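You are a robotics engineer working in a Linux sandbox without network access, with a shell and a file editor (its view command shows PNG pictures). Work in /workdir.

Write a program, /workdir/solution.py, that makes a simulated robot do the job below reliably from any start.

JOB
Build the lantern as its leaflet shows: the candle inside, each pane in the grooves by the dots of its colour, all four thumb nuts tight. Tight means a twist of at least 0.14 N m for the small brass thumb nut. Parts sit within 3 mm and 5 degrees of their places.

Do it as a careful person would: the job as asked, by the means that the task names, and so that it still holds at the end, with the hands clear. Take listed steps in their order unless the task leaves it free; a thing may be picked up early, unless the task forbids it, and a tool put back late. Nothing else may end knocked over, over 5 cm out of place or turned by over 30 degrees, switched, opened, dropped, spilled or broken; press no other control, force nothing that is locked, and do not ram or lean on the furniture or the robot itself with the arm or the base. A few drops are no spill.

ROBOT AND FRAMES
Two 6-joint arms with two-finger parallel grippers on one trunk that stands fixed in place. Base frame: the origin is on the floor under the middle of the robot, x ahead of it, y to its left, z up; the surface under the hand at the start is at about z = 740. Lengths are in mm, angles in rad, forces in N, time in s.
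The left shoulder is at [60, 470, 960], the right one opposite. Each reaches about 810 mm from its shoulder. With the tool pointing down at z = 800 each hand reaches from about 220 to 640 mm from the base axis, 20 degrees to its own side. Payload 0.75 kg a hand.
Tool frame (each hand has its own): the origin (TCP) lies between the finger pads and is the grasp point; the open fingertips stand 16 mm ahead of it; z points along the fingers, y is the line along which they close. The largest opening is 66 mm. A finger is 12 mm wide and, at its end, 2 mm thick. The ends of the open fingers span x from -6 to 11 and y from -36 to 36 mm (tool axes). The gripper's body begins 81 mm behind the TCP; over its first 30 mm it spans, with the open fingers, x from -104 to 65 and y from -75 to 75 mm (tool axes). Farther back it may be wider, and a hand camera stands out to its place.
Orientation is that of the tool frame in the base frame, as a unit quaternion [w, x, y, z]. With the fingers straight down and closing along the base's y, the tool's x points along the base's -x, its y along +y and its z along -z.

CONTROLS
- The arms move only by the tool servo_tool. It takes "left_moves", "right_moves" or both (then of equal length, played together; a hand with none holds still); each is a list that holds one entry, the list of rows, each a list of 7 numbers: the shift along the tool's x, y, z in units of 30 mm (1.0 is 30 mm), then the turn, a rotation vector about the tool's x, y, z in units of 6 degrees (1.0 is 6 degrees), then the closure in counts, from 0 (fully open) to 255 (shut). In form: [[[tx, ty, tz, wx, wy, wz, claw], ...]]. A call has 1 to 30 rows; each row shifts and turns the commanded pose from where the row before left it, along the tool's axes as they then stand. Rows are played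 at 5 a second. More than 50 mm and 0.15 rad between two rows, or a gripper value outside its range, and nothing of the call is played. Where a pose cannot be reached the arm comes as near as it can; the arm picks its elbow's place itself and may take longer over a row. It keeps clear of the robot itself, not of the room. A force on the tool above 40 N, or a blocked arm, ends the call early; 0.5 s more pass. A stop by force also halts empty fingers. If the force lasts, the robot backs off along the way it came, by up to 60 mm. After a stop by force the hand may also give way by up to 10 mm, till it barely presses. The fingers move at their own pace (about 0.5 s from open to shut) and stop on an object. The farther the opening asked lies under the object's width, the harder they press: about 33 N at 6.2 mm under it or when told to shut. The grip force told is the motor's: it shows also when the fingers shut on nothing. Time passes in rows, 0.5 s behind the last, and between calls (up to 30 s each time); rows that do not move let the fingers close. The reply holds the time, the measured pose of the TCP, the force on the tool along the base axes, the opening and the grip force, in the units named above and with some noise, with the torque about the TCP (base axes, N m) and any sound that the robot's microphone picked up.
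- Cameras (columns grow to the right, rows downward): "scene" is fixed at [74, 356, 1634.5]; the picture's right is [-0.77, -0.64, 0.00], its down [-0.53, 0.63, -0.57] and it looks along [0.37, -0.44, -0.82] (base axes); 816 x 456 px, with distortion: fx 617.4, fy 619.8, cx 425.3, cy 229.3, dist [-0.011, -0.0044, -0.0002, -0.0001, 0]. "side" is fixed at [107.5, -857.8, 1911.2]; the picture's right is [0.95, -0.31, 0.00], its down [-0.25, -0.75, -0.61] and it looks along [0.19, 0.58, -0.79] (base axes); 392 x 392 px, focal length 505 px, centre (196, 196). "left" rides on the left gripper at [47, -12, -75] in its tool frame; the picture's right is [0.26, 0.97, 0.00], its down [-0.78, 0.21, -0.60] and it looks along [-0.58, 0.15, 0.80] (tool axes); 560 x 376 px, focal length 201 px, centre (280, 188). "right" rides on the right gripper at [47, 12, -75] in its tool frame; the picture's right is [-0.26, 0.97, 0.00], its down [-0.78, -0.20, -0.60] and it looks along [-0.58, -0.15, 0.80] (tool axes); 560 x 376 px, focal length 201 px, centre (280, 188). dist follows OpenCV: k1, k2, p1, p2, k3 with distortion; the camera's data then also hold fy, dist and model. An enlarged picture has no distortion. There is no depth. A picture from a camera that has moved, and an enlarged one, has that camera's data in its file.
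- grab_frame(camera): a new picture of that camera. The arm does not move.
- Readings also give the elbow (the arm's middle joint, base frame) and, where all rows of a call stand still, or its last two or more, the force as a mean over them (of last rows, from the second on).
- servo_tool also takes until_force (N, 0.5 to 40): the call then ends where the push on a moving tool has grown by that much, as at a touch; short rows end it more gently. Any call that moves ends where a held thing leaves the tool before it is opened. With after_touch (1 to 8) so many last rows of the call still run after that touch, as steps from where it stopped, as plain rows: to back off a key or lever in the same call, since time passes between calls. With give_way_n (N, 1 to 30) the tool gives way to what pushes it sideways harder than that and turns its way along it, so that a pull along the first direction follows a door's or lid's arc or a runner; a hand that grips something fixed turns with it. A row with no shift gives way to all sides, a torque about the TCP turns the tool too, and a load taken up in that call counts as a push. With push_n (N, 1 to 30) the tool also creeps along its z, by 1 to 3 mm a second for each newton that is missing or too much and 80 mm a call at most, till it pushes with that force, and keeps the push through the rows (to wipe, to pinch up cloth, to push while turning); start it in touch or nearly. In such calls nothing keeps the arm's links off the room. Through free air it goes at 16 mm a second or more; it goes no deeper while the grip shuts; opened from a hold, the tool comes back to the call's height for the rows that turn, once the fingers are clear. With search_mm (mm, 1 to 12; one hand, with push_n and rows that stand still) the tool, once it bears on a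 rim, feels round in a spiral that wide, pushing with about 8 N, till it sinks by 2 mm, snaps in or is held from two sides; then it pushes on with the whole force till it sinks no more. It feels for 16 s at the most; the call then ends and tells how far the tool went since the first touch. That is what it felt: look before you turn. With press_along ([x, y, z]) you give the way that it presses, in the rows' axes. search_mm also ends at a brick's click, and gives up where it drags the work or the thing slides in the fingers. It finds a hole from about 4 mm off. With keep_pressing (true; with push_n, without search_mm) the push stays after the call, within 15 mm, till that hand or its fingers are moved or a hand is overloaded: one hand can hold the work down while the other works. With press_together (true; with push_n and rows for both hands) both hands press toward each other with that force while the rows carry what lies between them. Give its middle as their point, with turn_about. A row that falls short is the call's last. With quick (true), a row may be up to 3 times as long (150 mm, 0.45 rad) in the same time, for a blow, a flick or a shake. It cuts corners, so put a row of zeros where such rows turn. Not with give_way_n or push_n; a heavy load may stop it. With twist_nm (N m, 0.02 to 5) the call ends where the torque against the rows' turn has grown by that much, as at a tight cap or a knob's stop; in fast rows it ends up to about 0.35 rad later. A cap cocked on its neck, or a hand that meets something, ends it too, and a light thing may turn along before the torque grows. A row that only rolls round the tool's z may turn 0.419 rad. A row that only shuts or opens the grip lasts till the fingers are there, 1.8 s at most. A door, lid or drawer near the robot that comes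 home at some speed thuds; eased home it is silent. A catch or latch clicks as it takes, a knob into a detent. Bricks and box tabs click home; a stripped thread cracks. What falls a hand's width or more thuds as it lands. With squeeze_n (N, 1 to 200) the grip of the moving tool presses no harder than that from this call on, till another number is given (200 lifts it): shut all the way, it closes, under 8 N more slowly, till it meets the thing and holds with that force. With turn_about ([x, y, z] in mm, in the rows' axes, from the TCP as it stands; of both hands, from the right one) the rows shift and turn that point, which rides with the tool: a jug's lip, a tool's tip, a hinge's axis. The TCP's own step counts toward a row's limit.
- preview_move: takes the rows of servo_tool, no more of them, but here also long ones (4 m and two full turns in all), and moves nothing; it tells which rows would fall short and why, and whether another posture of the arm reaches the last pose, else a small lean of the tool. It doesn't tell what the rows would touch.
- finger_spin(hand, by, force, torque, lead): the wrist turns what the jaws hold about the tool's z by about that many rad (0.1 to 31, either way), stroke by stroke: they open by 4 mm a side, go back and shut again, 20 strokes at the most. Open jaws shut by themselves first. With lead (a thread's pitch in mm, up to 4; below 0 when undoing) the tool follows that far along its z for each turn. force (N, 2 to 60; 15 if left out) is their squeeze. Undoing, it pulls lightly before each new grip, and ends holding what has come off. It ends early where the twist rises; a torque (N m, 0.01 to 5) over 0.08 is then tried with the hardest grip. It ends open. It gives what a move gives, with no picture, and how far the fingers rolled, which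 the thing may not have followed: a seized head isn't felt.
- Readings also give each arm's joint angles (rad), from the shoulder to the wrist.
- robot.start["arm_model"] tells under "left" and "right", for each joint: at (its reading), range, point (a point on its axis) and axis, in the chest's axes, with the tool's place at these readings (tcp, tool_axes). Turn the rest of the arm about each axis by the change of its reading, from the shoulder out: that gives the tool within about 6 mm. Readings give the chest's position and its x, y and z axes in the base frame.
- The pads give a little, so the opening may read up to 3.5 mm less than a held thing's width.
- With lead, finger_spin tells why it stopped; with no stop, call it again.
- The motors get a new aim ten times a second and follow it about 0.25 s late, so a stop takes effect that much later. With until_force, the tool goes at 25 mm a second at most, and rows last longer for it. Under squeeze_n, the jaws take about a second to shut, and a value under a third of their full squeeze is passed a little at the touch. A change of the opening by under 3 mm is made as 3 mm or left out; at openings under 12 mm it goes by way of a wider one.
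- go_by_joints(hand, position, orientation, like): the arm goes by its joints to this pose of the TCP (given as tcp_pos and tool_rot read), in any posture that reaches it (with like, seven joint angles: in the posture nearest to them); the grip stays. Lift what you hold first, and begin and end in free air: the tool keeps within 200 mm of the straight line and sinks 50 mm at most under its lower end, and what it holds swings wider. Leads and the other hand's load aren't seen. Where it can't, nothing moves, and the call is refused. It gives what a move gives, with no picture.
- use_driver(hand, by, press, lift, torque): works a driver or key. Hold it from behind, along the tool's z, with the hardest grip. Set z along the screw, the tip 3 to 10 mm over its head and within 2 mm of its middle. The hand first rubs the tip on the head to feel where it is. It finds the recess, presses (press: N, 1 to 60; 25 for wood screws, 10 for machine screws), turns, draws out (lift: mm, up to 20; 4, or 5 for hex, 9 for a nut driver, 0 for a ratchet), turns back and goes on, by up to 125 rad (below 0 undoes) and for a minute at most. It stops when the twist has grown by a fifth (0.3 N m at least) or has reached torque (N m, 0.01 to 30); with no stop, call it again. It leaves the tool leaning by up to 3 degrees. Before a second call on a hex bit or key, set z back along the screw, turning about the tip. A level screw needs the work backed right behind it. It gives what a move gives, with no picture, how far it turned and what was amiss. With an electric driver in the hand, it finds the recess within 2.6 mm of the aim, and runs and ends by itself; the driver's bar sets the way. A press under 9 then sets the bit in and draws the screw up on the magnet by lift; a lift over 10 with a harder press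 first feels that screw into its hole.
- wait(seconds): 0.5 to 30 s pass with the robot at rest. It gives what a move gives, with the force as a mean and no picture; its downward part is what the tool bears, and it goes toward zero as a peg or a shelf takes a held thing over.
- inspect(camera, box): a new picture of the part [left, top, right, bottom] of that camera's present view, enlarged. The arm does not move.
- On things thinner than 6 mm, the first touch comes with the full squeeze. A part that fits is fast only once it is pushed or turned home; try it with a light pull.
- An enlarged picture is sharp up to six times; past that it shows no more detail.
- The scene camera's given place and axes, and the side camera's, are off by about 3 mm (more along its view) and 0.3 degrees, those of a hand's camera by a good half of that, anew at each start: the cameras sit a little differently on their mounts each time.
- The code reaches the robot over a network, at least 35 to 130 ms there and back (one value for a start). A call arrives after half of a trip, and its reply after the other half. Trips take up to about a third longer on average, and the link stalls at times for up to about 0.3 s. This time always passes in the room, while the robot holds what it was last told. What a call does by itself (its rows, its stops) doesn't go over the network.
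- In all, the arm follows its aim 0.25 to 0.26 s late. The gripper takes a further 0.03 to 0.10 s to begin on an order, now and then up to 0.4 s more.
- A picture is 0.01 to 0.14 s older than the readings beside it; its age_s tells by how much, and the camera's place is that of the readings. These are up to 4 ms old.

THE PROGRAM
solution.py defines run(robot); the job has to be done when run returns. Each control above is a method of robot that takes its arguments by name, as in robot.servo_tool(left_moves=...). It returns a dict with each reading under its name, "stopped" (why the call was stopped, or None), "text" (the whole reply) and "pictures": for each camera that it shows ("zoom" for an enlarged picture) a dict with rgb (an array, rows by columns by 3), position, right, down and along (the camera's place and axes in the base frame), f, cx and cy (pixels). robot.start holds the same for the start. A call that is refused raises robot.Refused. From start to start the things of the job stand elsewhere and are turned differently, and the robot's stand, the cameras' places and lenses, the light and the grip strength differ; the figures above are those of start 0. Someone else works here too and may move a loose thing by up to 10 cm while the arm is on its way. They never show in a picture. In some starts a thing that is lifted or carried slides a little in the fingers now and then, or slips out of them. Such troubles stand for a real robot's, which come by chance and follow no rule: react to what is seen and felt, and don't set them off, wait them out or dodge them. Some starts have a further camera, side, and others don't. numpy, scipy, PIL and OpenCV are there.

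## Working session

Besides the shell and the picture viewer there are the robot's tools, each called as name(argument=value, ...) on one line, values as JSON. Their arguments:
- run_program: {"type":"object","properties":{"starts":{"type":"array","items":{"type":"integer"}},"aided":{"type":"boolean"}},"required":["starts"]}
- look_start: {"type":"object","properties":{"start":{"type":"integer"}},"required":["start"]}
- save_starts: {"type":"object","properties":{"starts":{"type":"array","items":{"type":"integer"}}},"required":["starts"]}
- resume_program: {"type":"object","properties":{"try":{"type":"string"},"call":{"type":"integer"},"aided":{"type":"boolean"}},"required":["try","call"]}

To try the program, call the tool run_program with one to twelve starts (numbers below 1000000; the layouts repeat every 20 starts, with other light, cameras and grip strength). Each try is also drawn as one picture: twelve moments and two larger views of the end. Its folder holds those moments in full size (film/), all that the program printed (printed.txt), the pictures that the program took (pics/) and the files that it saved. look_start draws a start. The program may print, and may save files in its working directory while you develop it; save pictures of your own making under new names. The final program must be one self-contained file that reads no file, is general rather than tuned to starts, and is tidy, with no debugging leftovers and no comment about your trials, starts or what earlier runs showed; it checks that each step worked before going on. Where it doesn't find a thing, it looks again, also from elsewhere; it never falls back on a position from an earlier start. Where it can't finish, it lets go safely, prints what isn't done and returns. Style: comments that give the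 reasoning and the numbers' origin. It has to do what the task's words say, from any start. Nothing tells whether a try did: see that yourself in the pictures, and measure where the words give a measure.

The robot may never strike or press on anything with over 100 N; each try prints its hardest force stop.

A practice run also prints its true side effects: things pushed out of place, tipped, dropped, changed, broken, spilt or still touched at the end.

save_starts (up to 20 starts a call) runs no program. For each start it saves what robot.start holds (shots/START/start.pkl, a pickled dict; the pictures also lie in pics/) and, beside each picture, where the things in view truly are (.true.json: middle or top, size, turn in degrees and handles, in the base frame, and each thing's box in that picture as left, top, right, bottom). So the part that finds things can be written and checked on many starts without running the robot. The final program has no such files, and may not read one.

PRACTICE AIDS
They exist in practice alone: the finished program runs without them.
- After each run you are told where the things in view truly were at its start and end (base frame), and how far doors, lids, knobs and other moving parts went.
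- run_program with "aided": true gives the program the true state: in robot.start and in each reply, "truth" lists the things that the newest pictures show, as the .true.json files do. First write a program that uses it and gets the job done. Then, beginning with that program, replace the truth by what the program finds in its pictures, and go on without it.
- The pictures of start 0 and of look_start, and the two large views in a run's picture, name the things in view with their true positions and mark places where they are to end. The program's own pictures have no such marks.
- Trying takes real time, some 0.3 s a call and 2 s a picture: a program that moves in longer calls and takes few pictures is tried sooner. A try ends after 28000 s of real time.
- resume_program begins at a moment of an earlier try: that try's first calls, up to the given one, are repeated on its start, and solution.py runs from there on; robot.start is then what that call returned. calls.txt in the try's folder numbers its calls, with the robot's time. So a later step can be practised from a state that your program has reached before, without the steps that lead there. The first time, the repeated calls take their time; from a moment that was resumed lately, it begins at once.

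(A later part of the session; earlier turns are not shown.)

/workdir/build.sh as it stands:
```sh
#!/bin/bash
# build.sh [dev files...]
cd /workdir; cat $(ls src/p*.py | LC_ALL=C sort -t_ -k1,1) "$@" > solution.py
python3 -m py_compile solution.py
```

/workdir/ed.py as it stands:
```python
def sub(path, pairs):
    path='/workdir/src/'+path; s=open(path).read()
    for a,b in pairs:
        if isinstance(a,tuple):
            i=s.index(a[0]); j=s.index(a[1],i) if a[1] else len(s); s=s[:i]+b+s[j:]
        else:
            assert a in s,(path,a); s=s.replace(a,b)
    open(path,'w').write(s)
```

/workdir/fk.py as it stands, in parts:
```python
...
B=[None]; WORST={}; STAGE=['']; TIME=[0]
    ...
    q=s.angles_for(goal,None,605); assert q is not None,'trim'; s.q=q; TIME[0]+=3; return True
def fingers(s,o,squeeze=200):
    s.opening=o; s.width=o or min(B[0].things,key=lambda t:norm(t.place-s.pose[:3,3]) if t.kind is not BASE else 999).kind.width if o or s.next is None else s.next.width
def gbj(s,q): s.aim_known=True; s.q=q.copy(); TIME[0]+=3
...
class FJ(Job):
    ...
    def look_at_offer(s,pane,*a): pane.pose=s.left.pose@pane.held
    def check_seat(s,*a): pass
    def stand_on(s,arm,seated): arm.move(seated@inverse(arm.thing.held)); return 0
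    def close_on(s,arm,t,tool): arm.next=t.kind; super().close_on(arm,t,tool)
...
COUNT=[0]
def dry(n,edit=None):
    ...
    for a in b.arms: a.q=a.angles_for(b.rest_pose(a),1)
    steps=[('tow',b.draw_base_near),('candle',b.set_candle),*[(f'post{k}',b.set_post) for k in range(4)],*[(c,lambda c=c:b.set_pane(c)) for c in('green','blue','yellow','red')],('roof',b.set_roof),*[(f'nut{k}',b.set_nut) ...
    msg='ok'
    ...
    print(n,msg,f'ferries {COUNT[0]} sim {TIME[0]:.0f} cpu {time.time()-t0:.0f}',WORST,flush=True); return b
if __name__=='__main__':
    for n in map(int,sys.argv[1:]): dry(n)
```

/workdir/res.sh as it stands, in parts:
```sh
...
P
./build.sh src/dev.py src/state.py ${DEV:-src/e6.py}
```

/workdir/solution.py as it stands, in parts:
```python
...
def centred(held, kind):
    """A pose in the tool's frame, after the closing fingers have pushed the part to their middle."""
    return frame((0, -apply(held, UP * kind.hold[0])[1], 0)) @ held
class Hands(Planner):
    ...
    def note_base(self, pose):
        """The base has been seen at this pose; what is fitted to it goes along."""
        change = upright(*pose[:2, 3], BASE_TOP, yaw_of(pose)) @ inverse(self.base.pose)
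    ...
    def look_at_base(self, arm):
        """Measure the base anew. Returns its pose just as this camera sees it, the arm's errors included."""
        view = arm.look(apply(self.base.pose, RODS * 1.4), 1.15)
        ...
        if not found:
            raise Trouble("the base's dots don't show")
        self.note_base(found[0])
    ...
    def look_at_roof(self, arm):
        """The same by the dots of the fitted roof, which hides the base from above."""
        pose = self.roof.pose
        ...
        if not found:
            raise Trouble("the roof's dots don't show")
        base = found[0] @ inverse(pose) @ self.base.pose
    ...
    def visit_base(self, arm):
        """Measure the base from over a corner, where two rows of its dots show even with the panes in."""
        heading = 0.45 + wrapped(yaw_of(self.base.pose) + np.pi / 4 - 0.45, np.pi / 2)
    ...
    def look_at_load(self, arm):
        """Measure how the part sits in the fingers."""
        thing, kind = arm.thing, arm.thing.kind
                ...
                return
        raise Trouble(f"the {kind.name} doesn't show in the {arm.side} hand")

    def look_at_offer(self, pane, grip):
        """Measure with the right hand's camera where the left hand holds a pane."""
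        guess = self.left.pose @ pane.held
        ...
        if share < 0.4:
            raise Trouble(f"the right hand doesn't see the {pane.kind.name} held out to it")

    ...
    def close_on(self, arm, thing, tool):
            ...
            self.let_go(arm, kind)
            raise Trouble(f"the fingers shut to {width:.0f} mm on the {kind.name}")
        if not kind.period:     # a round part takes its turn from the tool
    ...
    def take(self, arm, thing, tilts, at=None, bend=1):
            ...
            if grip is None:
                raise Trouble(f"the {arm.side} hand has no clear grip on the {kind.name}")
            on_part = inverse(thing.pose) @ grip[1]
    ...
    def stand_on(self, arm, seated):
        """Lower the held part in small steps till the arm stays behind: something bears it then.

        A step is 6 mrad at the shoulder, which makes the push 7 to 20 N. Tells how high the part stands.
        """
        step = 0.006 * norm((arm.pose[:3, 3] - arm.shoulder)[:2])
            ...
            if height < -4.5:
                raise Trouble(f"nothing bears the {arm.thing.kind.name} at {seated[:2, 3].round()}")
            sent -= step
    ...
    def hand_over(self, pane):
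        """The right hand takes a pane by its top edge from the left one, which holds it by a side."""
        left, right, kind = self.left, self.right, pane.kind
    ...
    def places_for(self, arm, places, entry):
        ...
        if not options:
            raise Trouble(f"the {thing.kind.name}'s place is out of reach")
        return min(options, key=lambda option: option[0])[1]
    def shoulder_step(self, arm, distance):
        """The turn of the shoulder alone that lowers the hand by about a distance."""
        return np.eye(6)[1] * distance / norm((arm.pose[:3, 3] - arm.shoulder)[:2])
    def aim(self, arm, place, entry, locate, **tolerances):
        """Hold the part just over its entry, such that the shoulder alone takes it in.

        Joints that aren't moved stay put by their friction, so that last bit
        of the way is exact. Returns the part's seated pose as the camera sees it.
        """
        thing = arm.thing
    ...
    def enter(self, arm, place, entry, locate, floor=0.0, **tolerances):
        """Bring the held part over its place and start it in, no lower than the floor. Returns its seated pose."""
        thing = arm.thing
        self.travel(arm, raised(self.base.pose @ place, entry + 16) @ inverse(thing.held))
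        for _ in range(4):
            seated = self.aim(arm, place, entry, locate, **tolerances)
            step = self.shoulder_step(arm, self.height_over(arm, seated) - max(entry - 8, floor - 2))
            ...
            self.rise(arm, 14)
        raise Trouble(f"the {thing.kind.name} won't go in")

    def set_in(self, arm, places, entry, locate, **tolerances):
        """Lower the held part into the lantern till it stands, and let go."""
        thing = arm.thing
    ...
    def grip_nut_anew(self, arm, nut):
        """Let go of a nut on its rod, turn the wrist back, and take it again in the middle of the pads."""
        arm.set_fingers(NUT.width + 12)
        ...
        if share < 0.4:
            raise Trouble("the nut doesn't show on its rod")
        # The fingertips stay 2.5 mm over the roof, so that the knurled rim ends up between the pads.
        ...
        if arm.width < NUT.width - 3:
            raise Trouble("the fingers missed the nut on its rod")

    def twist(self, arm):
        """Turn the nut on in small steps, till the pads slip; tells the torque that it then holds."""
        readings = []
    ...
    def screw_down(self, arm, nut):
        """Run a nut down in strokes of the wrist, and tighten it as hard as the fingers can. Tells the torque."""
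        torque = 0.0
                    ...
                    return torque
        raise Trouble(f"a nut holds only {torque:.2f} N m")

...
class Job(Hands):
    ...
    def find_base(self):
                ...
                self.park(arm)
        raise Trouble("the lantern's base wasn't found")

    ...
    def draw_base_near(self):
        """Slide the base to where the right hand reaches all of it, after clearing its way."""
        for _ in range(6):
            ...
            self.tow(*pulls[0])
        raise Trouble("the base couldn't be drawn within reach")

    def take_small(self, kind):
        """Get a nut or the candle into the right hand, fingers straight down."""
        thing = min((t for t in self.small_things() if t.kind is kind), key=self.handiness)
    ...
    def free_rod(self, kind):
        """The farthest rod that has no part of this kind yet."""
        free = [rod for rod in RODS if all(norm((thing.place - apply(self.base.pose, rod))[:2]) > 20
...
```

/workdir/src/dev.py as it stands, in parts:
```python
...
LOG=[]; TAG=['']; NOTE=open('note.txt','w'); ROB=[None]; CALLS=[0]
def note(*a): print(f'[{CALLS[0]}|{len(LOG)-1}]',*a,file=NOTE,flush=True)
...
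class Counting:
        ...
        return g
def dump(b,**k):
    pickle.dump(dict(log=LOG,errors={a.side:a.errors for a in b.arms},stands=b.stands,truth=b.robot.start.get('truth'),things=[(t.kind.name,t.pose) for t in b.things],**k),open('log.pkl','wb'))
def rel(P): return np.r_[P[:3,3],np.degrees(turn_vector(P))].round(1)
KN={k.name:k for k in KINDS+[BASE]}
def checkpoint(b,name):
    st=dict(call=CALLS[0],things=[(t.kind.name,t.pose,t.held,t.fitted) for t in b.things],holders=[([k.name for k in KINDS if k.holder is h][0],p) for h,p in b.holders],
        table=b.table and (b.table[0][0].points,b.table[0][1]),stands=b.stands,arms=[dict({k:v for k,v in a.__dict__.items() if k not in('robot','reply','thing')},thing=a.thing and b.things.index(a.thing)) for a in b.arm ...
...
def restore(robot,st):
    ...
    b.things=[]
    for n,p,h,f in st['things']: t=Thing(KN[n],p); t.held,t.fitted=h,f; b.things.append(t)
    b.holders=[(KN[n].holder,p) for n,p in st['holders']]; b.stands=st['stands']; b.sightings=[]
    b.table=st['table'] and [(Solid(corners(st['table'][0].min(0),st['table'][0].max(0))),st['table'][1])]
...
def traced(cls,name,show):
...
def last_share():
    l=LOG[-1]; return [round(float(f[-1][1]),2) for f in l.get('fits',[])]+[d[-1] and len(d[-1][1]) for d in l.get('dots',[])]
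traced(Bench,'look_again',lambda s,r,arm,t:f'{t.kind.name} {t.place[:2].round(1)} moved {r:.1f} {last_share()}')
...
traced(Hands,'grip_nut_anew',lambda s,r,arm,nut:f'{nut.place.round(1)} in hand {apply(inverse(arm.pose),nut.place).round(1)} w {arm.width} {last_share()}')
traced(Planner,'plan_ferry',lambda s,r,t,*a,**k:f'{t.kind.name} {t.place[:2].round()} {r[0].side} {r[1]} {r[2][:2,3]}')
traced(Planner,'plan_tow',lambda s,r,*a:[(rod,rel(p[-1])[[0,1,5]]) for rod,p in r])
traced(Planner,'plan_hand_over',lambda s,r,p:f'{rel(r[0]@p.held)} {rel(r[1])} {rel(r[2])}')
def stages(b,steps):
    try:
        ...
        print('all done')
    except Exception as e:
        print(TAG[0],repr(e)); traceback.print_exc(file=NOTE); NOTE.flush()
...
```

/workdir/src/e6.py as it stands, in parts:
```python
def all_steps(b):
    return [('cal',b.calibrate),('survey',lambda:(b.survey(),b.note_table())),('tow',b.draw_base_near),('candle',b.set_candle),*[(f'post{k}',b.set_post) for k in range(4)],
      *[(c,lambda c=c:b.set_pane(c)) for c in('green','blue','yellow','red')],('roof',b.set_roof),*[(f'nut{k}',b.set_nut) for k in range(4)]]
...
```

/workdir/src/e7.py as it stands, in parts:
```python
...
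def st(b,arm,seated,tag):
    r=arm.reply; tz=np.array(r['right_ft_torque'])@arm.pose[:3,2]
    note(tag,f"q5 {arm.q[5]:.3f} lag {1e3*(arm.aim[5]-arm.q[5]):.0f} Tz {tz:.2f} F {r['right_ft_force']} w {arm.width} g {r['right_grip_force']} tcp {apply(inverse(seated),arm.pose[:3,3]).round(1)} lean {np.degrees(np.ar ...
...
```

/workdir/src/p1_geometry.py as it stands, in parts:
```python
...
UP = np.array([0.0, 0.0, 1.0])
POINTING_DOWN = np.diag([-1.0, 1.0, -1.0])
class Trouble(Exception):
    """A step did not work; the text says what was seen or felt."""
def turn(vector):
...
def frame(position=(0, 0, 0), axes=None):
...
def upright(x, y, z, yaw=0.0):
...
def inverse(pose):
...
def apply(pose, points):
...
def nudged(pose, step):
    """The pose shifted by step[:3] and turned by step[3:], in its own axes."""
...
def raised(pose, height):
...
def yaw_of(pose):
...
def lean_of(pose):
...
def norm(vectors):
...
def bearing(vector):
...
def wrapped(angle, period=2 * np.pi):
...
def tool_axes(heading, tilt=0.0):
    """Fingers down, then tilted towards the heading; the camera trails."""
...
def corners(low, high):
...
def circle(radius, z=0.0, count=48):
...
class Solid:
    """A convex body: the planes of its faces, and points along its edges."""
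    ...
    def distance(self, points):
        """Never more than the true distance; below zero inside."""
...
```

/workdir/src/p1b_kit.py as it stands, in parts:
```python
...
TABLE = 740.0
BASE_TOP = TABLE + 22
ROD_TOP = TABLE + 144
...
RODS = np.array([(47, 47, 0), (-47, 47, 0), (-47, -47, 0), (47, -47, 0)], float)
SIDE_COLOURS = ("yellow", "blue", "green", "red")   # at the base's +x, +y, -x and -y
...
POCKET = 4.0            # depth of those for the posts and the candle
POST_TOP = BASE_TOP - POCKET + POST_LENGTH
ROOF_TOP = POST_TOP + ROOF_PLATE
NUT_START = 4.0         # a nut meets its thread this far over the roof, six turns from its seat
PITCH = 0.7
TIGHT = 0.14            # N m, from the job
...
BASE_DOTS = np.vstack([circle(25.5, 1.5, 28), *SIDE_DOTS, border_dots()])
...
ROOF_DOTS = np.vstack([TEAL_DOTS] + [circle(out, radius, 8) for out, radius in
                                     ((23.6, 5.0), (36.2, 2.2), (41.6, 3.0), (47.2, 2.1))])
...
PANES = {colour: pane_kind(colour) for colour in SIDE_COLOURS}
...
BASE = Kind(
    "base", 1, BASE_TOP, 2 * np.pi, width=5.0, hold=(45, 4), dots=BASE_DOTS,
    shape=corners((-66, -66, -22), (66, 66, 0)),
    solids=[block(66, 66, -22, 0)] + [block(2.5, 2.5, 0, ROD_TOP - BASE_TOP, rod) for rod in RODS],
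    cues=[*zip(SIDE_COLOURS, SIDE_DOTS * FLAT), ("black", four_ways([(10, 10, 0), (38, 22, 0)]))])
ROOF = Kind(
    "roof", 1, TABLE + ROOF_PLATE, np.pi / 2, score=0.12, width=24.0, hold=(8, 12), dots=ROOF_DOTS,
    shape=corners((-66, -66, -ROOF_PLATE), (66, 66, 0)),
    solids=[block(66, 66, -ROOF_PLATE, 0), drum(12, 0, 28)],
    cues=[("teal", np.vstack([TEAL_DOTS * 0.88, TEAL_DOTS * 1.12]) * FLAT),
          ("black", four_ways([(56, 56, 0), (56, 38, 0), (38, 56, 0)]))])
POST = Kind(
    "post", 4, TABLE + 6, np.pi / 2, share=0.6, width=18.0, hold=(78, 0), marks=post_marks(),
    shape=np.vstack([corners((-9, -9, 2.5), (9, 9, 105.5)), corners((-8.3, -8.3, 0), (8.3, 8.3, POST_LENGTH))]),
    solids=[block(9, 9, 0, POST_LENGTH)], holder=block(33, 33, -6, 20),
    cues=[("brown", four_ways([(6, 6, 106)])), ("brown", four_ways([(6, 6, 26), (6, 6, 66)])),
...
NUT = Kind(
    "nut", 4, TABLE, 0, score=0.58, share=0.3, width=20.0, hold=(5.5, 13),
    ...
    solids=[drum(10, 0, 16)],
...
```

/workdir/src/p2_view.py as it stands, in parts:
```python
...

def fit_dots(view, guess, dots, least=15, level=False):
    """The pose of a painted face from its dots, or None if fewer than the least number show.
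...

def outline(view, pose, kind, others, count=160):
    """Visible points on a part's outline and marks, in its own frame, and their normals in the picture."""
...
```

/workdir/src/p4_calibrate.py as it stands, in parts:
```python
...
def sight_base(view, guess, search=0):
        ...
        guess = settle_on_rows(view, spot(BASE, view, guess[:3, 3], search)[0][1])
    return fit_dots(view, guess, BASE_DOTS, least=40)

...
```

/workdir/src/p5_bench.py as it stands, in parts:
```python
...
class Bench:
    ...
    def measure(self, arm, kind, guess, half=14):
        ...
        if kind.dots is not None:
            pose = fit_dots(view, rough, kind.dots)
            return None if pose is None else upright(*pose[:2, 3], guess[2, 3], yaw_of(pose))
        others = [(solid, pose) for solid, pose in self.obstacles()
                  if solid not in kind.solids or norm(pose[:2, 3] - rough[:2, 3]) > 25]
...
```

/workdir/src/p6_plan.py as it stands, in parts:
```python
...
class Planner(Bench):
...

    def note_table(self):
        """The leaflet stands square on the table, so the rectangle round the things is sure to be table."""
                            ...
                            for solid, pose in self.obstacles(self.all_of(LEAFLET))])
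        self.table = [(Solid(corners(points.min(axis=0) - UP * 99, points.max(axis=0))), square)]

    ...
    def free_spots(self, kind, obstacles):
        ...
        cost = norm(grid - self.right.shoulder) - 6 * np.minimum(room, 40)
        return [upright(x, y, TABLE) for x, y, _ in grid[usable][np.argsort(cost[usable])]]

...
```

```bash
cd /workdir && python3 - <<'E'
from ed import sub
sub('p2_view.py',[(('def fit_dots(','def outline('),'''def fit_dots(view, guess, dots, level=False):
    """The pose of a painted face, and the number of its dots that bear it out.

    The large dots go first, as the small ones stand too close for a wide search.
    A face known to be level needs fewer: its height and lean are then held to what a calibrated arm makes of them.
    """
    hold = 0.1 / np.array([50, 50, 0.5, 0.002, 0.002, 1]) * level
    step = np.zeros(6)
    for search, smallest in ((4.5, 2.9), (3, 2.9), (2, 1.4), (1.5, 0), (1, 0)):
        points, pixels = match_dots(view, nudged(guess, step), dots, dots[:, 2] > smallest, search)
        if len(points) < (2 if level else 6):
            return guess, 0
        fit = least_squares(lambda x: np.r_[(view.project(apply(nudged(guess, x), points)) - pixels).ravel(), x * hold],
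                            step, loss="soft_l1", f_scale=0.3, x_scale=[1, 1, 1, .01, .01, .01])
        step = fit.x
    return nudged(guess, step), (norm(fit.fun[:-6].reshape(-1, 2)) < 0.7).sum()


def fit_dots_near(view, guess, dots):
    """The same for a level face that may have been pushed by up to 15 mm."""
    fits = []
    for shift in [np.zeros(3), *circle(6, 0, 6), *circle(12, 0, 12)]:
        fits.append(fit_dots(view, guess @ frame(shift), dots, level=True))
        if fits[-1][1] > 0.4 * len(dots):
            break
    return max(fits, key=lambda fit: fit[1])


''')])
sub('p4_calibrate.py',[("    return fit_dots(view, guess, BASE_DOTS, least=40)","    pose, count = fit_dots(view, guess, BASE_DOTS)\n    return pose if count >= 40 else None")])
sub('p5_bench.py',[('''            pose = fit_dots(view, rough, kind.dots)
            return None if pose is None else upright(*pose[:2, 3], guess[2, 3], yaw_of(pose))
''','''            pose, count = fit_dots(view, rough, kind.dots)
            return upright(*pose[:2, 3], guess[2, 3], yaw_of(pose)) if count >= 15 else None
''')])
E
cat > src/p7_hands.py <<'E'
# ----------------------------------------------------------------------------
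# Handling: taking, carrying, handing over and setting in
# ----------------------------------------------------------------------------

# The pads fix a part sideways; along them it may shift and swing.
PLAY_IN_HAND = np.array([2.5, 0.4, 2.5, 0.012, 0.05, 0.012])
# Every part has a lead-in of 1.3 mm or more, so these aims leave no gap between them.
SIDE_AIMS = 1.2 * np.array([(0, 0, 0), (0, 1, 0), (0, -1, 0), (1, 0, 0), (-1, 0, 0), (0, 0, 0)])
WRIST_TURN = 2.85       # to either side, just inside the last joint's range
WRIST_FRICTION = 0.025  # N m, as read while that joint turns freely


def centred(held, kind):
    """A pose in the tool's frame, after the closing fingers have pushed the part to their middle."""
    return frame((0, -apply(held, UP * kind.hold[0])[1], 0)) @ held


def is_gripped(arm, kind):
    """The pads give by up to 3.5 mm, and by about 1 mm on a pane."""
    return max(kind.width - 4, 0.8) < arm.width < kind.width + 2


class Hands(Planner):
    # --- looking ---

    def note_base(self, pose):
        """The base has been seen at this pose; what is fitted to it goes along."""
        change = upright(*pose[:2, 3], BASE_TOP, yaw_of(pose)) @ inverse(self.base.pose)
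        for thing in self.things:
            if thing.fitted or thing is self.base:
                thing.pose = change @ thing.pose

    def look_at_base(self, arm):
        """Measure the base anew. Returns its pose just as this camera sees it, the arm's errors included."""
        view = arm.look(apply(self.base.pose, RODS * 1.4), 1.15)
        pose, count = fit_dots_near(view, self.base.pose, BASE_DOTS)
        if count < 18:
            raise Trouble("the base's dots don't show")
        self.note_base(pose)
        return pose

    def look_at_roof(self, arm):
        """The same by the dots of the fitted roof, which hides the base from above."""
        view = arm.look(apply(self.roof.pose, RODS * 1.1), 1.15)
        pose, count = fit_dots_near(view, self.roof.pose, ROOF_DOTS)
        if count < 10:
            raise Trouble("the roof's dots don't show")
        base = pose @ inverse(self.roof.pose) @ self.base.pose
        self.note_base(base)
        return base

    def visit_base(self, arm):
        """Measure the base from over a corner, where two rows of its dots show even with the panes in."""
        heading = 0.45 + wrapped(yaw_of(self.base.pose) + np.pi / 4 - 0.45, np.pi / 2)
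        self.lookout(arm, self.base.place + UP * 40, 1050, heading, back=150)
        if not self.roof.fitted:
            self.look_at_base(arm)
            return
        # The roof has a millimetre of play on the rods, so the two are measured apart.
        roof = self.look_at_roof(arm) @ inverse(self.base.pose) @ self.roof.pose
        self.look_at_base(arm)
        self.roof.pose = upright(*roof[:2, 3], ROOF_TOP, yaw_of(roof))
        if abs(roof[2, 3] - ROOF_TOP) > 2.5:
            raise Trouble("the roof doesn't lie on the posts")

    def search_base(self, arm):
        """Look from above for a base that isn't where it was."""
        self.lookout(arm, self.base.place)
        guess = spot(BASE, arm.look(), self.base.place, 150)[0][1]
        pose = sight_base(arm.look(apply(guess, RODS * 1.4), 1.4), guess, 20)
        if pose is None:
            raise Trouble("the base isn't to be seen")
        self.note_base(pose)

    def look_at_load(self, arm):
        """Measure how the part sits in the fingers."""
        thing, kind = arm.thing, arm.thing.kind
        view = arm.look(apply(arm.pose @ thing.held, kind.shape), 1.85 if kind is NUT else 1.25)
        guess = view.tool @ thing.held
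        if kind.dots is not None:
            pose, count = fit_dots(view, guess, kind.dots)
            if count >= 10:
                thing.held = inverse(view.tool) @ pose
                return
        # The outline of a squat, round part says too little of its lean.
        play = PLAY_IN_HAND * ([1, 1, 1, 1, 1, 1] if kind.period else [1, 1, 1, 0.02, 0.02, 0])
        for slack in (1, 2.5):
            pose, share = fit_outline(view, guess, kind, play * slack, backed(view.tool, -kind.hold[1]))
            if share > 0.4:
                thing.held = inverse(view.tool) @ pose
                return
        raise Trouble(f"the {kind.name} doesn't show in the {arm.side} hand")

    def look_at_offer(self, pane, grip):
        """Measure with the right hand's camera where the left hand holds a pane."""
        guess = self.left.pose @ pane.held
        view = self.right.look(apply(guess, pane.kind.shape), 1.3)
        pane.pose, share = fit_outline(view, guess, pane.kind, (2, 2, 1, 0.008, 0.008, 0.015),
                                       guess @ grip, gripper_at(self.left.pose, self.left.width))
        if share < 0.4:
            raise Trouble(f"the right hand doesn't see the {pane.kind.name} held out to it")

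    def look_at_fitted(self, arm, thing, spread=(0.7, 0.7, 2.5, 0, 0, 0)):
        """The pose of a part in the lantern, and the share of its outline that shows there."""
        view = arm.look(apply(thing.pose, thing.kind.shape), 2 if thing.kind is NUT else 1.2)
        others = [part for other in self.things if other.fitted and other is not thing and thing.kind is not NUT
                  for part in solids_at(other.kind, other.pose)]
        return fit_outline(view, thing.pose, thing.kind, spread, others=others)

    # --- taking and putting down ---

    def close_on(self, arm, thing, tool):
        """From a pose behind the grip, go in and shut the fingers."""
        kind = thing.kind
        arm.move(backed(tool, 2), 70)
        arm.trim(tool, UP * kind.hold[1], across=1.2, height=1.0, lean_deg=1.0, yaw_deg=1.2 if kind.holder else 9)
        arm.set_fingers(0)
        if not is_gripped(arm, kind):
            width = arm.width
            self.let_go(arm, kind)
            raise Trouble(f"the fingers shut to {width:.0f} mm on the {kind.name}")
        if not kind.period:     # a round part takes its turn from the tool
            thing.pose = upright(*thing.place, bearing(tool[:3, 1]) - np.pi / 2)
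        thing.held = centred(inverse(arm.pose) @ thing.pose, kind)
        arm.thing = thing

    def let_go(self, arm, kind, back=None):
        arm.thing = None
        arm.set_fingers(max(kind.width, arm.width) + 2 * FINGER_ROOM)
        self.rise(arm, back or hover_distance(kind), arm.pose[:3, 2])

    def rise(self, arm, distance, against=-UP):
        """Draw straight back; inwards or less far where the arm is too short for that."""
        paths = (arm.column(arm.pose, -share * distance * against, np.sign(arm.q[4]), 18) for share in (1, 0.8, 0.6))
        path = next(filter(None, paths), None)
        arm.follow(path and path + path[-1:])
        if not arm.aim_known:
            arm.go_by_joints(arm.q)

    def take(self, arm, thing, ways, bend=1):
        """Pick up a standing part with one of the given holds."""
        kind = thing.kind
        self.use(arm)
        arm.set_fingers(kind.width + 2 * FINGER_ROOM)
        for _ in range(3):
            tool = next(grips(arm, kind, thing.pose, ways, self.obstacles([thing]), bend), None)
            if tool is None:
                raise Trouble(f"the {arm.side} hand has no clear grip on the {kind.name}")
            on_part = inverse(thing.pose) @ tool
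            self.travel(arm, backed(tool, hover_distance(kind)), bend)
            if self.look_again(arm, thing) < 3:
                break
        self.close_on(arm, thing, thing.pose @ on_part)
        self.rise(arm, 40)
        self.look_at_load(arm)

    def height_over(self, arm, seated):
        return (arm.pose @ arm.thing.held)[2, 3] - seated[2, 3]

    def stand_on(self, arm, seated):
        """Lower the held part in small steps till the arm stays behind: something bears it then.

        A step is 6 mrad at the shoulder, which makes the push 7 to 20 N. Tells how high the part stands.
        """
        step = 0.006 * norm((arm.pose[:3, 3] - arm.shoulder)[:2])
        sent = height = self.height_over(arm, seated)
        while height - sent < 1.3 * step:
            if height < -6:
                raise Trouble(f"nothing bears the {arm.thing.kind.name} at {seated[:2, 3].round()}")
            sent -= step
            arm.move(raised(seated, sent) @ inverse(arm.thing.held), learn=False)
            height = self.height_over(arm, seated)
        arm.relax()
        return height

    def put_down(self, arm, spots):
        """Stand the held part on the first of the spots that the hand gets to; tells whether there was one."""
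        thing, bend, obstacles = arm.thing, np.sign(arm.q[4]), self.obstacles()
        tools = (tool for spot in spots for tool in grips(arm, thing.kind, spot, [inverse(thing.held)], obstacles, bend))
        tool = next(tools, None)
        if tool is None:
            return False
        self.travel(arm, raised(tool, 20), bend)
        self.look_at_load(arm)
        pose = tool @ thing.held
        pose = upright(*pose[:2, 3], spots[0][2, 3], yaw_of(pose))
        arm.move(raised(pose, 2) @ inverse(thing.held), 40)
        self.stand_on(arm, pose)
        thing.pose, thing.held = pose, None
        self.let_go(arm, thing.kind)
        self.look_again(arm, thing)
        return True

    def set_aside(self, arm):
        """Put the held part on the table: back where it stood there, or on a free spot."""
        thing = arm.thing
        spots = self.free_spots(thing.kind, self.obstacles())
        self.use(arm)
        return self.put_down(arm, spots if thing.kind.holder or thing.place[2] > BASE_TOP else [thing.pose, *spots])

    def ferry(self, thing, stand=None, keep_free=(), takers=3):
        arm, way, spot = self.plan_ferry(thing, stand, keep_free, takers)
        self.take(arm, thing, [way])
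        # The part sits a little otherwise in the fingers than planned, so the spot gives a little too.
        if not self.put_down(arm, [spot, *(frame(shift) @ spot for radius in (4, 8) for shift in circle(radius, 0, 8))]):
            raise Trouble(f"the {thing.kind.name}'s new spot is out of reach")

    def hand_over(self, pane):
        """The right hand takes a pane by its top edge from the left one, which holds it by a side."""
        left, right, kind = self.left, self.right, pane.kind
        self.use(left)
        giver, hover, grip = self.plan_hand_over(pane)
        self.travel(left, giver, -1)
        self.look_at_load(left)
        right.set_fingers(kind.width + 2 * FINGER_ROOM)
        self.travel(right, left.pose @ pane.held @ hover)
        self.look_at_offer(pane, grip)
        self.close_on(right, pane, pane.pose @ grip)
        self.let_go(left, kind, PARTING)
        self.look_at_load(right)

    # --- the base ---

    def tow(self, rod, poses):
        """Slide the base along the given poses by a rod, unless it isn't at the first of them any more."""
        arm, tools = self.right, self.tow_grip(rod, poses)
        self.visit_base(arm)
        if not tools or norm(self.base.place - poses[0][:3, 3]) > 3:
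            return
        arm.set_fingers(BASE.width + 2 * FINGER_ROOM + 6)
        self.travel(arm, backed(tools[0], 45))
        arm.move(tools[0], 60)
        arm.trim(tools[0], across=2, height=3, lean_deg=2, yaw_deg=9)
        arm.set_fingers(0)
        if not is_gripped(arm, BASE):
            raise Trouble("the fingers missed the base's rod")
        arm.follow([arm.angles_for(tool, 1, FULL_STRETCH) for tool in tools[1:] + tools[-1:]], learn=False)
        arm.relax()
        self.note_base(frame((arm.pose - tools[-2])[:3, 3]) @ poses[-1])
        self.let_go(arm, BASE, 45)
        self.search_base(arm)

    # --- setting in ---

    def easiest(self, arm, places, entry):
        """Of poses in the base's frame that are all right for the held part, the one that suits the arm best.

        places has each with a cost of its own, in radians of the wrist's turn.
        """
        thing, options = arm.thing, []
        for place, cost in places:
            tool = self.base.pose @ place @ inverse(thing.held)
            path = [arm.angles_for(raised(tool, height), 1, FULL_STRETCH) for height in (entry + 10, entry / 2, 0)]
            if is_smooth(path) and abs(path[0][5]) < WRIST_TURN:
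                gap = clearance(gripper_at(tool, thing.kind.width + 2 * FINGER_ROOM), self.obstacles())
                options.append((cost + abs(path[0][5]) + 2 * abs(path[0][3]) + max(12 - gap, 0), place))
        if not options:
            raise Trouble(f"the {thing.kind.name}'s place is out of reach")
        return min(options, key=lambda option: option[0])[1]

    def shoulder_step(self, arm, distance):
        """The turn of the shoulder alone that lowers the hand by about a distance."""
        return np.eye(6)[1] * distance / norm((arm.pose[:3, 3] - arm.shoulder)[:2])

    def aim(self, arm, place, entry, locate, **tolerances):
        """Hold the part just over its entry, such that the shoulder alone takes it in.

        Joints that aren't moved stay put by their friction, so that last bit
        of the way is exact. Returns the part's seated pose as the camera sees it.
        """
        thing = arm.thing
        for turn_number in range(4):
            seated = locate(arm) @ place
            self.look_at_load(arm)
            tip = thing.held[:3, 3]
            q = arm.angles_for(raised(seated, entry) @ inverse(thing.held), 1, FULL_STRETCH + 1)
            if q is None:
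                raise Trouble(f"the {thing.kind.name}'s place is out of reach")
            goal, before = arm.pose_at(q - self.shoulder_step(arm, 6)), arm.q
            if norm(goal[:3, 3] - arm.pose[:3, 3]) > 8:
                arm.move(raised(goal, 2), 50)
            if arm.trim(goal, tip, **tolerances) and norm(arm.q - before) < 0.02 + 0.02 * turn_number:
                break
        return seated

    def enter(self, arm, places, entry, locate, floor=0.0, **tolerances):
        """Bring the held part over its place and start it in, no lower than the floor.

        entry is its height where it meets the lead-in; locate measures the base's pose.
        Returns the place that was chosen, and the part's seated pose.
        """
        thing, place = arm.thing, self.easiest(arm, places, entry)
        self.use(arm)
        self.travel(arm, raised(self.base.pose @ place, entry + 15) @ inverse(thing.held))
        for shift in SIDE_AIMS:
            seated = self.aim(arm, place @ frame(shift), entry, locate, **tolerances) @ frame(-shift)
            step = self.shoulder_step(arm, self.height_over(arm, seated) - max(entry - 9.5, floor - 2))
            arm.follow([arm.q + step * share for share in (0.1, 0.4, 0.7, 1, 1)], learn=False)
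            if self.height_over(arm, seated) < max(entry - 5, floor + 1.5):
                return place, seated
            self.rise(arm, 14)
        raise Trouble(f"the {thing.kind.name} won't go in")

    def set_in(self, arm, places, entry, locate, **tolerances):
        """Lower the held part into the lantern till it stands, and let go."""
        thing = arm.thing
        place, seated = self.enter(arm, places, entry, locate, **tolerances)
        home = seated @ inverse(thing.held)
        if entry > 30:
            arm.move(raised(home, 12), 55, learn=False)
            arm.trim(raised(home, 12), across=1.5, height=4, lean_deg=1.2, yaw_deg=1.5, tries=4)
        if self.height_over(arm, seated) > 3:
            arm.move(raised(home, 1), 30, learn=False)
        # The camera sees a held pane almost along its height, and so knows that only within 2 mm.
        height = self.stand_on(arm, seated)
        if height > (4.5 if thing.kind in PANES.values() else 2.2):
            raise Trouble(f"the {thing.kind.name} stands {height:.0f} mm too high")
        thing.pose, thing.held = self.base.pose @ place, None
        thing.fitted = thing.done = True
        self.let_go(arm, thing.kind)
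        if thing.kind is not ROOF:
            self.look_at_fitted(arm, thing)

    # --- the nuts ---

    def look_at_nut(self, arm, nut):
        """Measure a nut on its rod; tells whether it is there."""
        for height in (0.7, 4):
            pose, share = self.look_at_fitted(arm, nut, (2, 2, height, 0, 0, 0))
            if share > 0.4:
                nut.pose = pose
                return True
        return False

    def grip_nut_anew(self, arm, nut):
        """Let go of a nut on its rod, turn the wrist back, and take it again in the middle of the pads."""
        arm.set_fingers(NUT.width + 12)
        arm.roll(-WRIST_TURN - arm.aim[5])
        if not self.look_at_nut(arm, nut):
            raise Trouble("the nut doesn't show on its rod")
        # The fingertips stay 2.5 mm over the roof, so that the knurled rim ends up between the pads.
        goal = frame((*nut.place[:2], ROOF_TOP + 18.5), tool_axes(bearing(arm.pose[:3, 1]) - np.pi / 2))
        if nut.place[2] > ROOF_TOP + NUT_START + 3:
            nut.fitted = False
            self.close_on(arm, nut, raised(goal, nut.place[2] - ROOF_TOP))
            raise Trouble("the nut hasn't taken its thread")
        if norm(goal[:3, 3] - arm.pose[:3, 3]) > 8:
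            arm.move(raised(goal, 2), 50)
        if norm(goal[:3, 3] - arm.pose[:3, 3]) > 2:
            arm.trim(goal, across=0.8, height=1.0, lean_deg=1.5, yaw_deg=9)
            arm.relax()
        arm.set_fingers(0)
        if not is_gripped(arm, NUT):
            raise Trouble("the fingers missed the nut on its rod")

    def twist(self, arm):
        """Turn the nut on in small steps, till the pads slip; tells the torque that it then holds."""
        readings = []
        for _ in range(5):
            arm.roll(0.1)
            readings.append(-arm.pose[:3, 2] @ arm.reply[arm.side + "_ft_torque"])
        return np.mean(readings[2:]) - WRIST_FRICTION

    def screw_down(self, arm, nut):
        """Run a nut down in strokes of the wrist, and tighten it as hard as the fingers can. Tells the torque."""
        torque = 0.0
        for _ in range(14):
            before = arm.q[5]
            stiff = arm.roll(WRIST_TURN - arm.aim[5], twist_nm=0.08)
            nut.pose[2, 3] = max(nut.place[2] - PITCH * (arm.q[5] - before) / (2 * np.pi), ROOF_TOP)
            self.grip_nut_anew(arm, nut)
            if stiff and nut.place[2] < ROOF_TOP + 1.5:
                for _ in range(3):
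                    torque = self.twist(arm)
                    if torque > TIGHT * 1.15:
                        return torque
                    self.grip_nut_anew(arm, nut)
                if torque > TIGHT:
                    return torque
        raise Trouble(f"a nut holds only {torque:.2f} N m")


E
cat > src/p8_job.py <<'E'
# ----------------------------------------------------------------------------
# The job
# ----------------------------------------------------------------------------

LEAFLET_ORDER = [CANDLE, POST, PANES["green"], PANES["blue"], PANES["yellow"], PANES["red"], ROOF, NUT]


def square_places(point):
    return [(upright(*point, k * np.pi / 2), 0) for k in range(4)]


class Job(Hands):
    first_stand = None      # where the base stood at the start
    within_reach = False

    # --- getting ready ---

    def find_base(self):
        """Look along the table with either hand till a closer look confirms the base's dots: (arm, pose)."""
        for x, out in ((330, 120), (260, 250), (380, 330)):
            for arm in (self.right, self.left):
                arm.swing_to(arm.angles_for(frame((x, arm.sign * out, 1030), tool_axes(0, 0.25)), 1))
                middle = np.array([x + 110, arm.sign * (out - 110), BASE_TOP])
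                view = arm.look(middle + corners((-130, -260, 0), (130, 260, 0)), 1.0)
                guess = spot(BASE, view, middle, 240)[0][1]
                pose = sight_base(arm.look(apply(guess, RODS * 1.4), 1.4), guess, 20)
                if pose is not None:
                    return arm, pose
                arm.swing_to(arm.angles_for(self.rest_pose(arm), 1))
        raise Trouble("the lantern's base wasn't found")

    def calibrate(self):
        """Find the base, and each arm's errors from views of it."""
        for arm in self.arms:
            arm.errors = np.zeros(18)
            arm.go_by_joints(arm.angles_for(self.rest_pose(arm), 1))
        first, pose = self.find_base()
        sightings = [(first, first.q, inverse(first.pose @ first.mount) @ pose)]
        base, misfit = upright(*pose[:2, 3], BASE_TOP, yaw_of(pose)), 0
        for arm in (first, self.other(first)):
            seen, poses = 0, calibration_poses(arm, base, 7)
            for q in poses:
                arm.swing_to(q)
                view = arm.look(apply(base, RODS * 1.4), 1.15 if seen > 1 else 1.6)
                pose = sight_base(view, base) if seen > 1 else None
                pose = sight_base(view, base, 50) if pose is None else pose
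                if pose is not None:
                    seen += 1
                    sightings.append((arm, view.q, inverse(view.camera) @ pose))
                    base, misfit = calibrate(self.arms, sightings, base)
                elif len(poses) < 11:
                    poses.append(q)
            arm.swing_to(arm.angles_for(self.rest_pose(arm), 1))
            if seen < 5 or misfit > 3:
                raise Trouble(f"the {arm.side} hand's views of the base are too few or don't agree")
        self.things, self.first_stand = [Thing(BASE, base)], base
        return misfit

    def draw_base_near(self):
        """Slide the base to where the right hand reaches all of it, after clearing its way."""
        for _ in range(6):
            stuck = [thing for thing in self.small_things() if not self.carries(thing)]
            stand, pulls = self.base.pose, []
            if self.farthest_rod(stand) > WORK_REACH or any(self.handiness(t, stand) == 3 for t in stuck):
                pulls = self.plan_tow(stuck)
            if pulls:
                stand = pulls[-1][1][-1]
            elif self.farthest_rod(stand) > WORK_REACH:
                break
            swept = [(BASE.solids[0], pose) for _, poses in pulls for pose in poses[:1:-3]]
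            for thing in self.small_things():
                if thing not in stuck and (clearance(solids_at(thing.kind, thing.pose), swept) < 12
                                           or self.handiness(thing, stand) == 3):
                    self.ferry(thing, stand, swept)
            if not pulls:
                self.within_reach = True
                return
            self.tow(*pulls[0])
        raise Trouble("the base couldn't be drawn within reach")

    # --- the leaflet's steps; each goes on from a part that is in the hand already ---

    def take_small(self, kind):
        """Get a nut or the candle into the right hand, fingers straight down."""
        if not self.right.thing:
            thing = min((t for t in self.small_things() if t.kind is kind), key=self.handiness)
            while takers := self.handiness(thing):
                self.ferry(thing, takers=takers)
            self.take(self.right, thing, holds(kind, [0]))
        return self.right.thing

    def free_rod(self, kind):
        """The farthest rod that has no part of this kind yet."""
        free = [rod for rod in RODS if all(norm((thing.place - apply(self.base.pose, rod))[:2]) > 20
                                           for thing in self.all_of(kind) if thing.fitted)]
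        return max(free, key=lambda rod: norm(apply(self.base.pose, rod) - self.right.shoulder))

    def set_candle(self, kind):
        self.take_small(kind)
        # The gripper passes between the rods only square to them.
        self.set_in(self.right, square_places(-UP * POCKET), POCKET, self.look_at_base,
                    across=0.9, lean_deg=1.5, yaw_deg=3)

    def set_post(self, kind):
        arm = self.right
        if not arm.thing:
            post = min((p for p in self.all_of(kind) if not p.fitted), key=lambda p: norm(p.place - arm.shoulder))
            self.take(arm, post, holds(kind, (0, 0.12, 0.25)))
        self.set_in(arm, square_places(self.free_rod(kind) - UP * POCKET), ROD_TOP - 1 - BASE_TOP + POCKET,
                    self.look_at_base, across=0.9, lean_deg=0.8, yaw_deg=1.5)

    def set_pane(self, kind):
        arm, pane = self.right, self.all_of(kind)[0]
        if pane.held is None:
            # By the edge nearest the robot, with the fingers almost level and the wrist bent up.
            by_side = holds(kind, (1.2, 1.36, 1.05, 0.92), (-33, 74))
            if can_grip(self.left, kind, pane.pose, by_side, self.obstacles([pane]), -1):
                self.take(self.left, pane, by_side, -1)
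            else:
                self.take(arm, pane, holds(kind, (0, 0.3, 0.5, 0.65), (20, kind.hold[0])))
        if not arm.thing:
            self.hand_over(pane)
        # With the camera outside the lantern, the held pane hides few of the base's dots.
        side = upright(0, 0, 0, SIDE_COLOURS.index(kind.name.split()[0]) * np.pi / 2)
        outside = np.sign((inverse(pane.held) @ arm.mount)[1, 3])
        places = [(side @ upright(47, 0, 0, -outside * yaw), cost) for yaw, cost in ((np.pi / 2, 0), (-np.pi / 2, 3))]
        self.set_in(arm, places, POST_TOP - BASE_TOP, self.look_at_base, across=0.7, lean_deg=0.8, yaw_deg=0.8)

    def set_roof(self, kind):
        arm = self.right
        if not arm.thing:
            self.visit_base(arm)
            self.take(arm, self.roof, holds(kind, [0]))
        # The held roof hides the lantern, so the calibrated arm goes by the last view of it.
        self.set_in(arm, square_places(UP * (ROOF_TOP - BASE_TOP)), ROD_TOP - 1 - POST_TOP,
                    lambda arm: self.base.pose, across=0.7, lean_deg=0.7, yaw_deg=0.6)

    def start_nut(self):
        arm, rod = self.right, self.free_rod(NUT)
        nut = self.take_small(NUT)
        # The camera is over the roof then, beside the knob.
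        places = [(upright(*rod[:2], ROOF_TOP - BASE_TOP, bearing(rod) + yaw), 0) for yaw in (1.2, -1.2)]
        _, seated = self.enter(arm, places, ROD_TOP - ROOF_TOP, self.look_at_roof, NUT_START,
                               across=0.6, lean_deg=1.0, yaw_deg=9)
        arm.relax()
        nut.pose, nut.held, nut.fitted, arm.thing = upright(*raised(seated, NUT_START)[:3, 3]), None, True, None
        return nut

    def return_to_nut(self, nut):
        arm = self.right
        arm.set_fingers(NUT.width + 12)
        self.travel(arm, frame((*nut.place[:2], ROOF_TOP + 55), tool_axes(bearing(nut.place - arm.shoulder))))
        if not self.look_at_nut(arm, nut):
            self.lose(nut, nut.place)
            raise Trouble("a nut has left its rod")
        self.grip_nut_anew(arm, nut)

    def set_nut(self, kind):
        arm = self.right
        if not arm.thing:
            self.visit_base(arm)
        nut = next((nut for nut in self.all_of(kind) if nut.fitted and not nut.done), None)
        if nut:
            self.return_to_nut(nut)
        else:
            nut = self.start_nut()
        self.screw_down(arm, nut)
        nut.done = True
        self.let_go(arm, kind)

    # --- the whole ---

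    def unfinished(self):
        return [kind for kind in LEAFLET_ORDER if sum(thing.done for thing in self.all_of(kind)) < kind.count]

    def advance(self):
        """Do the next thing that is to be done."""
        if not self.things:
            self.calibrate()
        elif self.missing():
            self.survey(self.first_stand[:3, 3])
            self.table = self.table or self.find_table()
        elif not self.within_reach:
            self.draw_base_near()
        else:
            kind = self.unfinished()[0]
            {CANDLE: self.set_candle, POST: self.set_post, ROOF: self.set_roof, NUT: self.set_nut}.get(
                kind, self.set_pane)(kind)

    def free_hands(self):
        """Find out what the hands still hold, and lift them clear of the work."""
        reply = self.robot.wait(seconds=0.5)
        for arm in self.arms:
            arm.read(reply)
            thing = arm.thing
            if thing and arm.width < 0.3 * thing.kind.width:
                arm.thing = None
                if self.other(arm).thing is not thing:
                    self.lose(thing, arm.pose[:3, 3])
            if not arm.thing and not arm.opening:
                arm.set_fingers(arm.width + 2 * FINGER_ROOM)
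        for arm in self.arms:
            if lowest(self.hand_at(arm, arm.pose)) < ROD_TOP + 20 or not arm.aim_known:
                self.rise(arm, 40)

    def recover(self, setbacks):
        """Get back to a known state. A part is gripped anew if it is small, or has failed twice; a pane can't be."""
        self.free_hands()
        if not self.things or not self.table:
            return
        for arm in self.arms:
            kind = arm.thing and arm.thing.kind
            if kind in (NUT, CANDLE) or kind in (POST, ROOF) and setbacks % 2 == 0:
                self.set_aside(arm)
        if not self.missing() and not (self.right.thing and self.right.thing.kind is ROOF):
            try:
                self.visit_base(self.right)
            except Trouble:
                self.search_base(self.right)
        # A base that has been moved may be out of reach again, and a part that has may be in the way.
        self.within_reach &= any(post.fitted for post in self.all_of(POST)) or bool(self.right.thing)

    def build(self):
        """Advance till all is done, or seven tries in a row have brought no further part into the lantern."""
        setbacks, shaken, done = 0, False, 0
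        while self.unfinished() and setbacks < 7:
            try:
                if shaken:
                    self.recover(setbacks)
                shaken = False
                self.advance()
            except Exception as trouble:    # a refused call or a fit that breaks down is met like any other trouble
                print("Trouble:", trouble)
                setbacks, shaken = setbacks + 1, True
            if sum(thing.done for thing in self.things) > done:
                setbacks, done = 0, done + 1

    def withdraw(self):
        """End with both hands empty and clear."""
        self.free_hands()
        for arm in self.arms:
            if arm.thing and not self.set_aside(arm):
                raise Trouble(f"there is no free spot for the {arm.thing.kind.name}")
        for arm in self.arms:
            self.park(arm)


def run(robot):
    job = Job(robot)
    job.build()
    try:
        job.withdraw()
    except (Trouble, robot.Refused) as trouble:
        print("Trouble:", trouble)
    left_over = ", ".join(kind.name for kind in job.unfinished())
    print(f"Not done: {left_over}." if left_over else "The lantern is built.")
E
python3 - <<'E'
import sys; sys.path.insert(0,'/workdir')
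from ed import sub
sub('p6_plan.py',[("    def note_table(self):","    def find_table(self):"),("        self.table = [(Solid(corners(points.min(axis=0) - UP * 99, points.max(axis=0))), square)]","        return [(Solid(corners(points.min(axis=0) - UP * 99, points.max(axis=0))), square)]")])
E
```

```text
(no output)
```

```bash
cd /workdir && python3 - <<'E'
from ed import sub
sub('p6_plan.py',[("        return [upright(x, y, TABLE) for x, y, _ in","        return [upright(x, y, TABLE if kind.holder else kind.level) for x, y, _ in")])
sub('p7_hands.py',[('''        self.travel(arm, raised(tool, 20), bend)
        self.look_at_load(arm)
        pose = tool @ thing.held
        pose = upright(*pose[:2, 3], spots[0][2, 3], yaw_of(pose))''','''        level = (tool @ thing.held)[2, 3]
        self.travel(arm, raised(tool, 20), bend)
        self.look_at_load(arm)
        pose = tool @ thing.held
        pose = upright(*pose[:2, 3], level, yaw_of(pose))''')])
sub('dev.py',[
(("def dump(b","def rel("),'''def dump(b,**k):
    pickle.dump(dict(log=LOG,errors={a.side:a.errors for a in b.arms},things=[(t.kind.name,t.pose) for t in b.things],**k),open('log.pkl','wb'))
'''),
("t.held,t.fitted) for t in b.things]","t.held,t.fitted,t.done) for t in b.things],job=dict(lost=b.lost,first_stand=b.first_stand,within_reach=b.within_reach)"),
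("stands=b.stands,",""),
("    for n,p,h,f in st['things']: t=Thing(KN[n],p); t.held,t.fitted=h,f; b.things.append(t)","    for n,p,h,f,d in st['things']: t=Thing(KN[n],p); t.held,t.fitted,t.done=h,f,d; b.things.append(t)"),
("; b.stands=st['stands']; b.sightings=[]","; b.__dict__.update(st['job'])"),
("[d[-1] and len(d[-1][1]) for d in l.get('dots',[])]","[int(d[-1][1]) for d in l.get('dots',[])]"),
("{r[0].side} {r[1]} {r[2][:2,3]}","{r[0].side} {np.degrees(lean_of(r[1]@frame(axes=POINTING_DOWN))):.0f} {r[2][:2,3]}"),
(("def stages(b",None),'''traced(Hands,'look_at_fitted',lambda s,r,arm,t,*a:f'{t.kind.name} off {rel(inverse(t.pose)@r[0])[:3]} {r[1]:.2f}')
traced(Hands,'screw_down',lambda s,r,*a:f'{r:.3f}')
traced(Job,'calibrate',lambda s,r:f'{r:.2f} {np.degrees(s.left.errors[:6]).round(1)} {np.degrees(s.right.errors[:6]).round(1)}')
traced(Bench,'survey',lambda s,r,*a:[(t.kind.name[:3],*t.place[:2].round().astype(int).tolist()) for t in s.things])
STEP=[0]; STOP=[99]
class Halt(BaseException): pass
def guarded(name):
    f=getattr(Job,name)
    def g(b,*a):
        STEP[0]+=1; TAG[0]=f'{STEP[0]}'+(name if name!='advance' else 'cal' if not b.things else 'survey' if b.missing() else 'tow' if not b.within_reach else b.unfinished()[0].name.split()[0])
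        try: f(b,*a)
        except Exception as e:
            note('TROUBLE',TAG[0],repr(e)[:200],' '.join(x.name for x in traceback.extract_tb(e.__traceback__) if x.name!='g')); raise
        if name=='advance':
            checkpoint(b,TAG[0]); STOP[0]-=1
            if STOP[0]<=0: raise Halt
    setattr(Job,name,g)
for n in('advance','recover','withdraw'): guarded(n)
_Job=Job; _run=run
'''),
])
open('src/e6.py','w').write('''def run(robot):
    global Job
    if robot.start['clock']>1:
        b=restore(robot,pickle.loads(base64.b64decode(STATE))); STOP[0]=COUNT; STEP[0]=int(''.join(c for c in AFTER if c.isdigit()))
        for a in b.arms:
            if a.side+'_tcp_pos' in robot.start: a.read(robot.start)
    else: b=Job(Counting(robot))
    Job=lambda r:b
    try: _run(b.robot)
    except Halt: print('halted')
    finally: dump(b)
''')
s=open('tp.py').read(); s=s[:s.index("if __name__")].replace("b.note_table()","b.table=b.find_table()"); open('tp.py','w').write(s)
s=open('fk.py').read()
i=s.index("    steps=[('tow'"); j=s.index("    except Exception as e")
s=s[:i]+'''    msg='ok'; b.first_stand=b.base.pose
    try:
        while b.unfinished(): STAGE[0]=b.unfinished()[0].name if b.within_reach else 'tow'; b.advance()
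        STAGE[0]='end'; b.free_hands=lambda:None; b.withdraw()
'''+s[j:]
s=s.replace("    def check_seat(s,*a): pass\n","    def look_at_fitted(s,*a): pass\n    def search_base(s,arm): s.lookout(arm,s.base.place)\n")
s=s.replace("def fingers(s,o,squeeze=200):\n    s.opening=o; s.width=o or min(B[0].things,key=lambda t:norm(t.place-s.pose[:3,3]) if t.kind is not BASE else 999).kind.width if o or s.next is None else s.next.width","def fingers(s,o):\n    s.opening=o; s.width=o or s.next.width-1")
open('fk.py','w').write(s)
E
./build.sh src/dev.py src/e6.py; (python3 fk.py 4 0 1 2 5 6 7 8 9 10 > /tmp/a.txt &  python3 fk.py 19 3 11 12 13 14 15 16 17 18 > /tmp/b.txt; wait); cat /tmp/a.txt /tmp/b.txt
```

```text
4 ok ferries 7 sim 744 cpu 33 {}
0 ok ferries 3 sim 642 cpu 31 {}
1 ok ferries 3 sim 649 cpu 33 {}
2 ok ferries 5 sim 683 cpu 34 {}
5 ok ferries 2 sim 633 cpu 25 {}
6 ok ferries 4 sim 670 cpu 37 {}
7 ok ferries 5 sim 686 cpu 25 {}
8 ok ferries 6 sim 700 cpu 24 {}
9 ok ferries 5 sim 707 cpu 61 {}
10 ok ferries 7 sim 737 cpu 52 {}
19 ok ferries 8 sim 742 cpu 44 {}
3 !! red pane Trouble('the right hand has no clear grip on the red pane') set_pane take ferries 4 sim 465 cpu 21 {}
11 ok ferries 4 sim 676 cpu 35 {}
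12 ok ferries 4 sim 665 cpu 37 {}
13 !! tow Trouble("the nut can't be carried to a free spot") draw_base_near ferry ferry plan_ferry ferries 4 sim 61 cpu 43 {}
14 ok ferries 7 sim 780 cpu 45 {}
15 ok ferries 5 sim 709 cpu 43 {}
16 ok ferries 5 sim 660 cpu 27 {}
17 ok ferries 6 sim 720 cpu 34 {}
18 ok ferries 5 sim 683 cpu 37 {}
```

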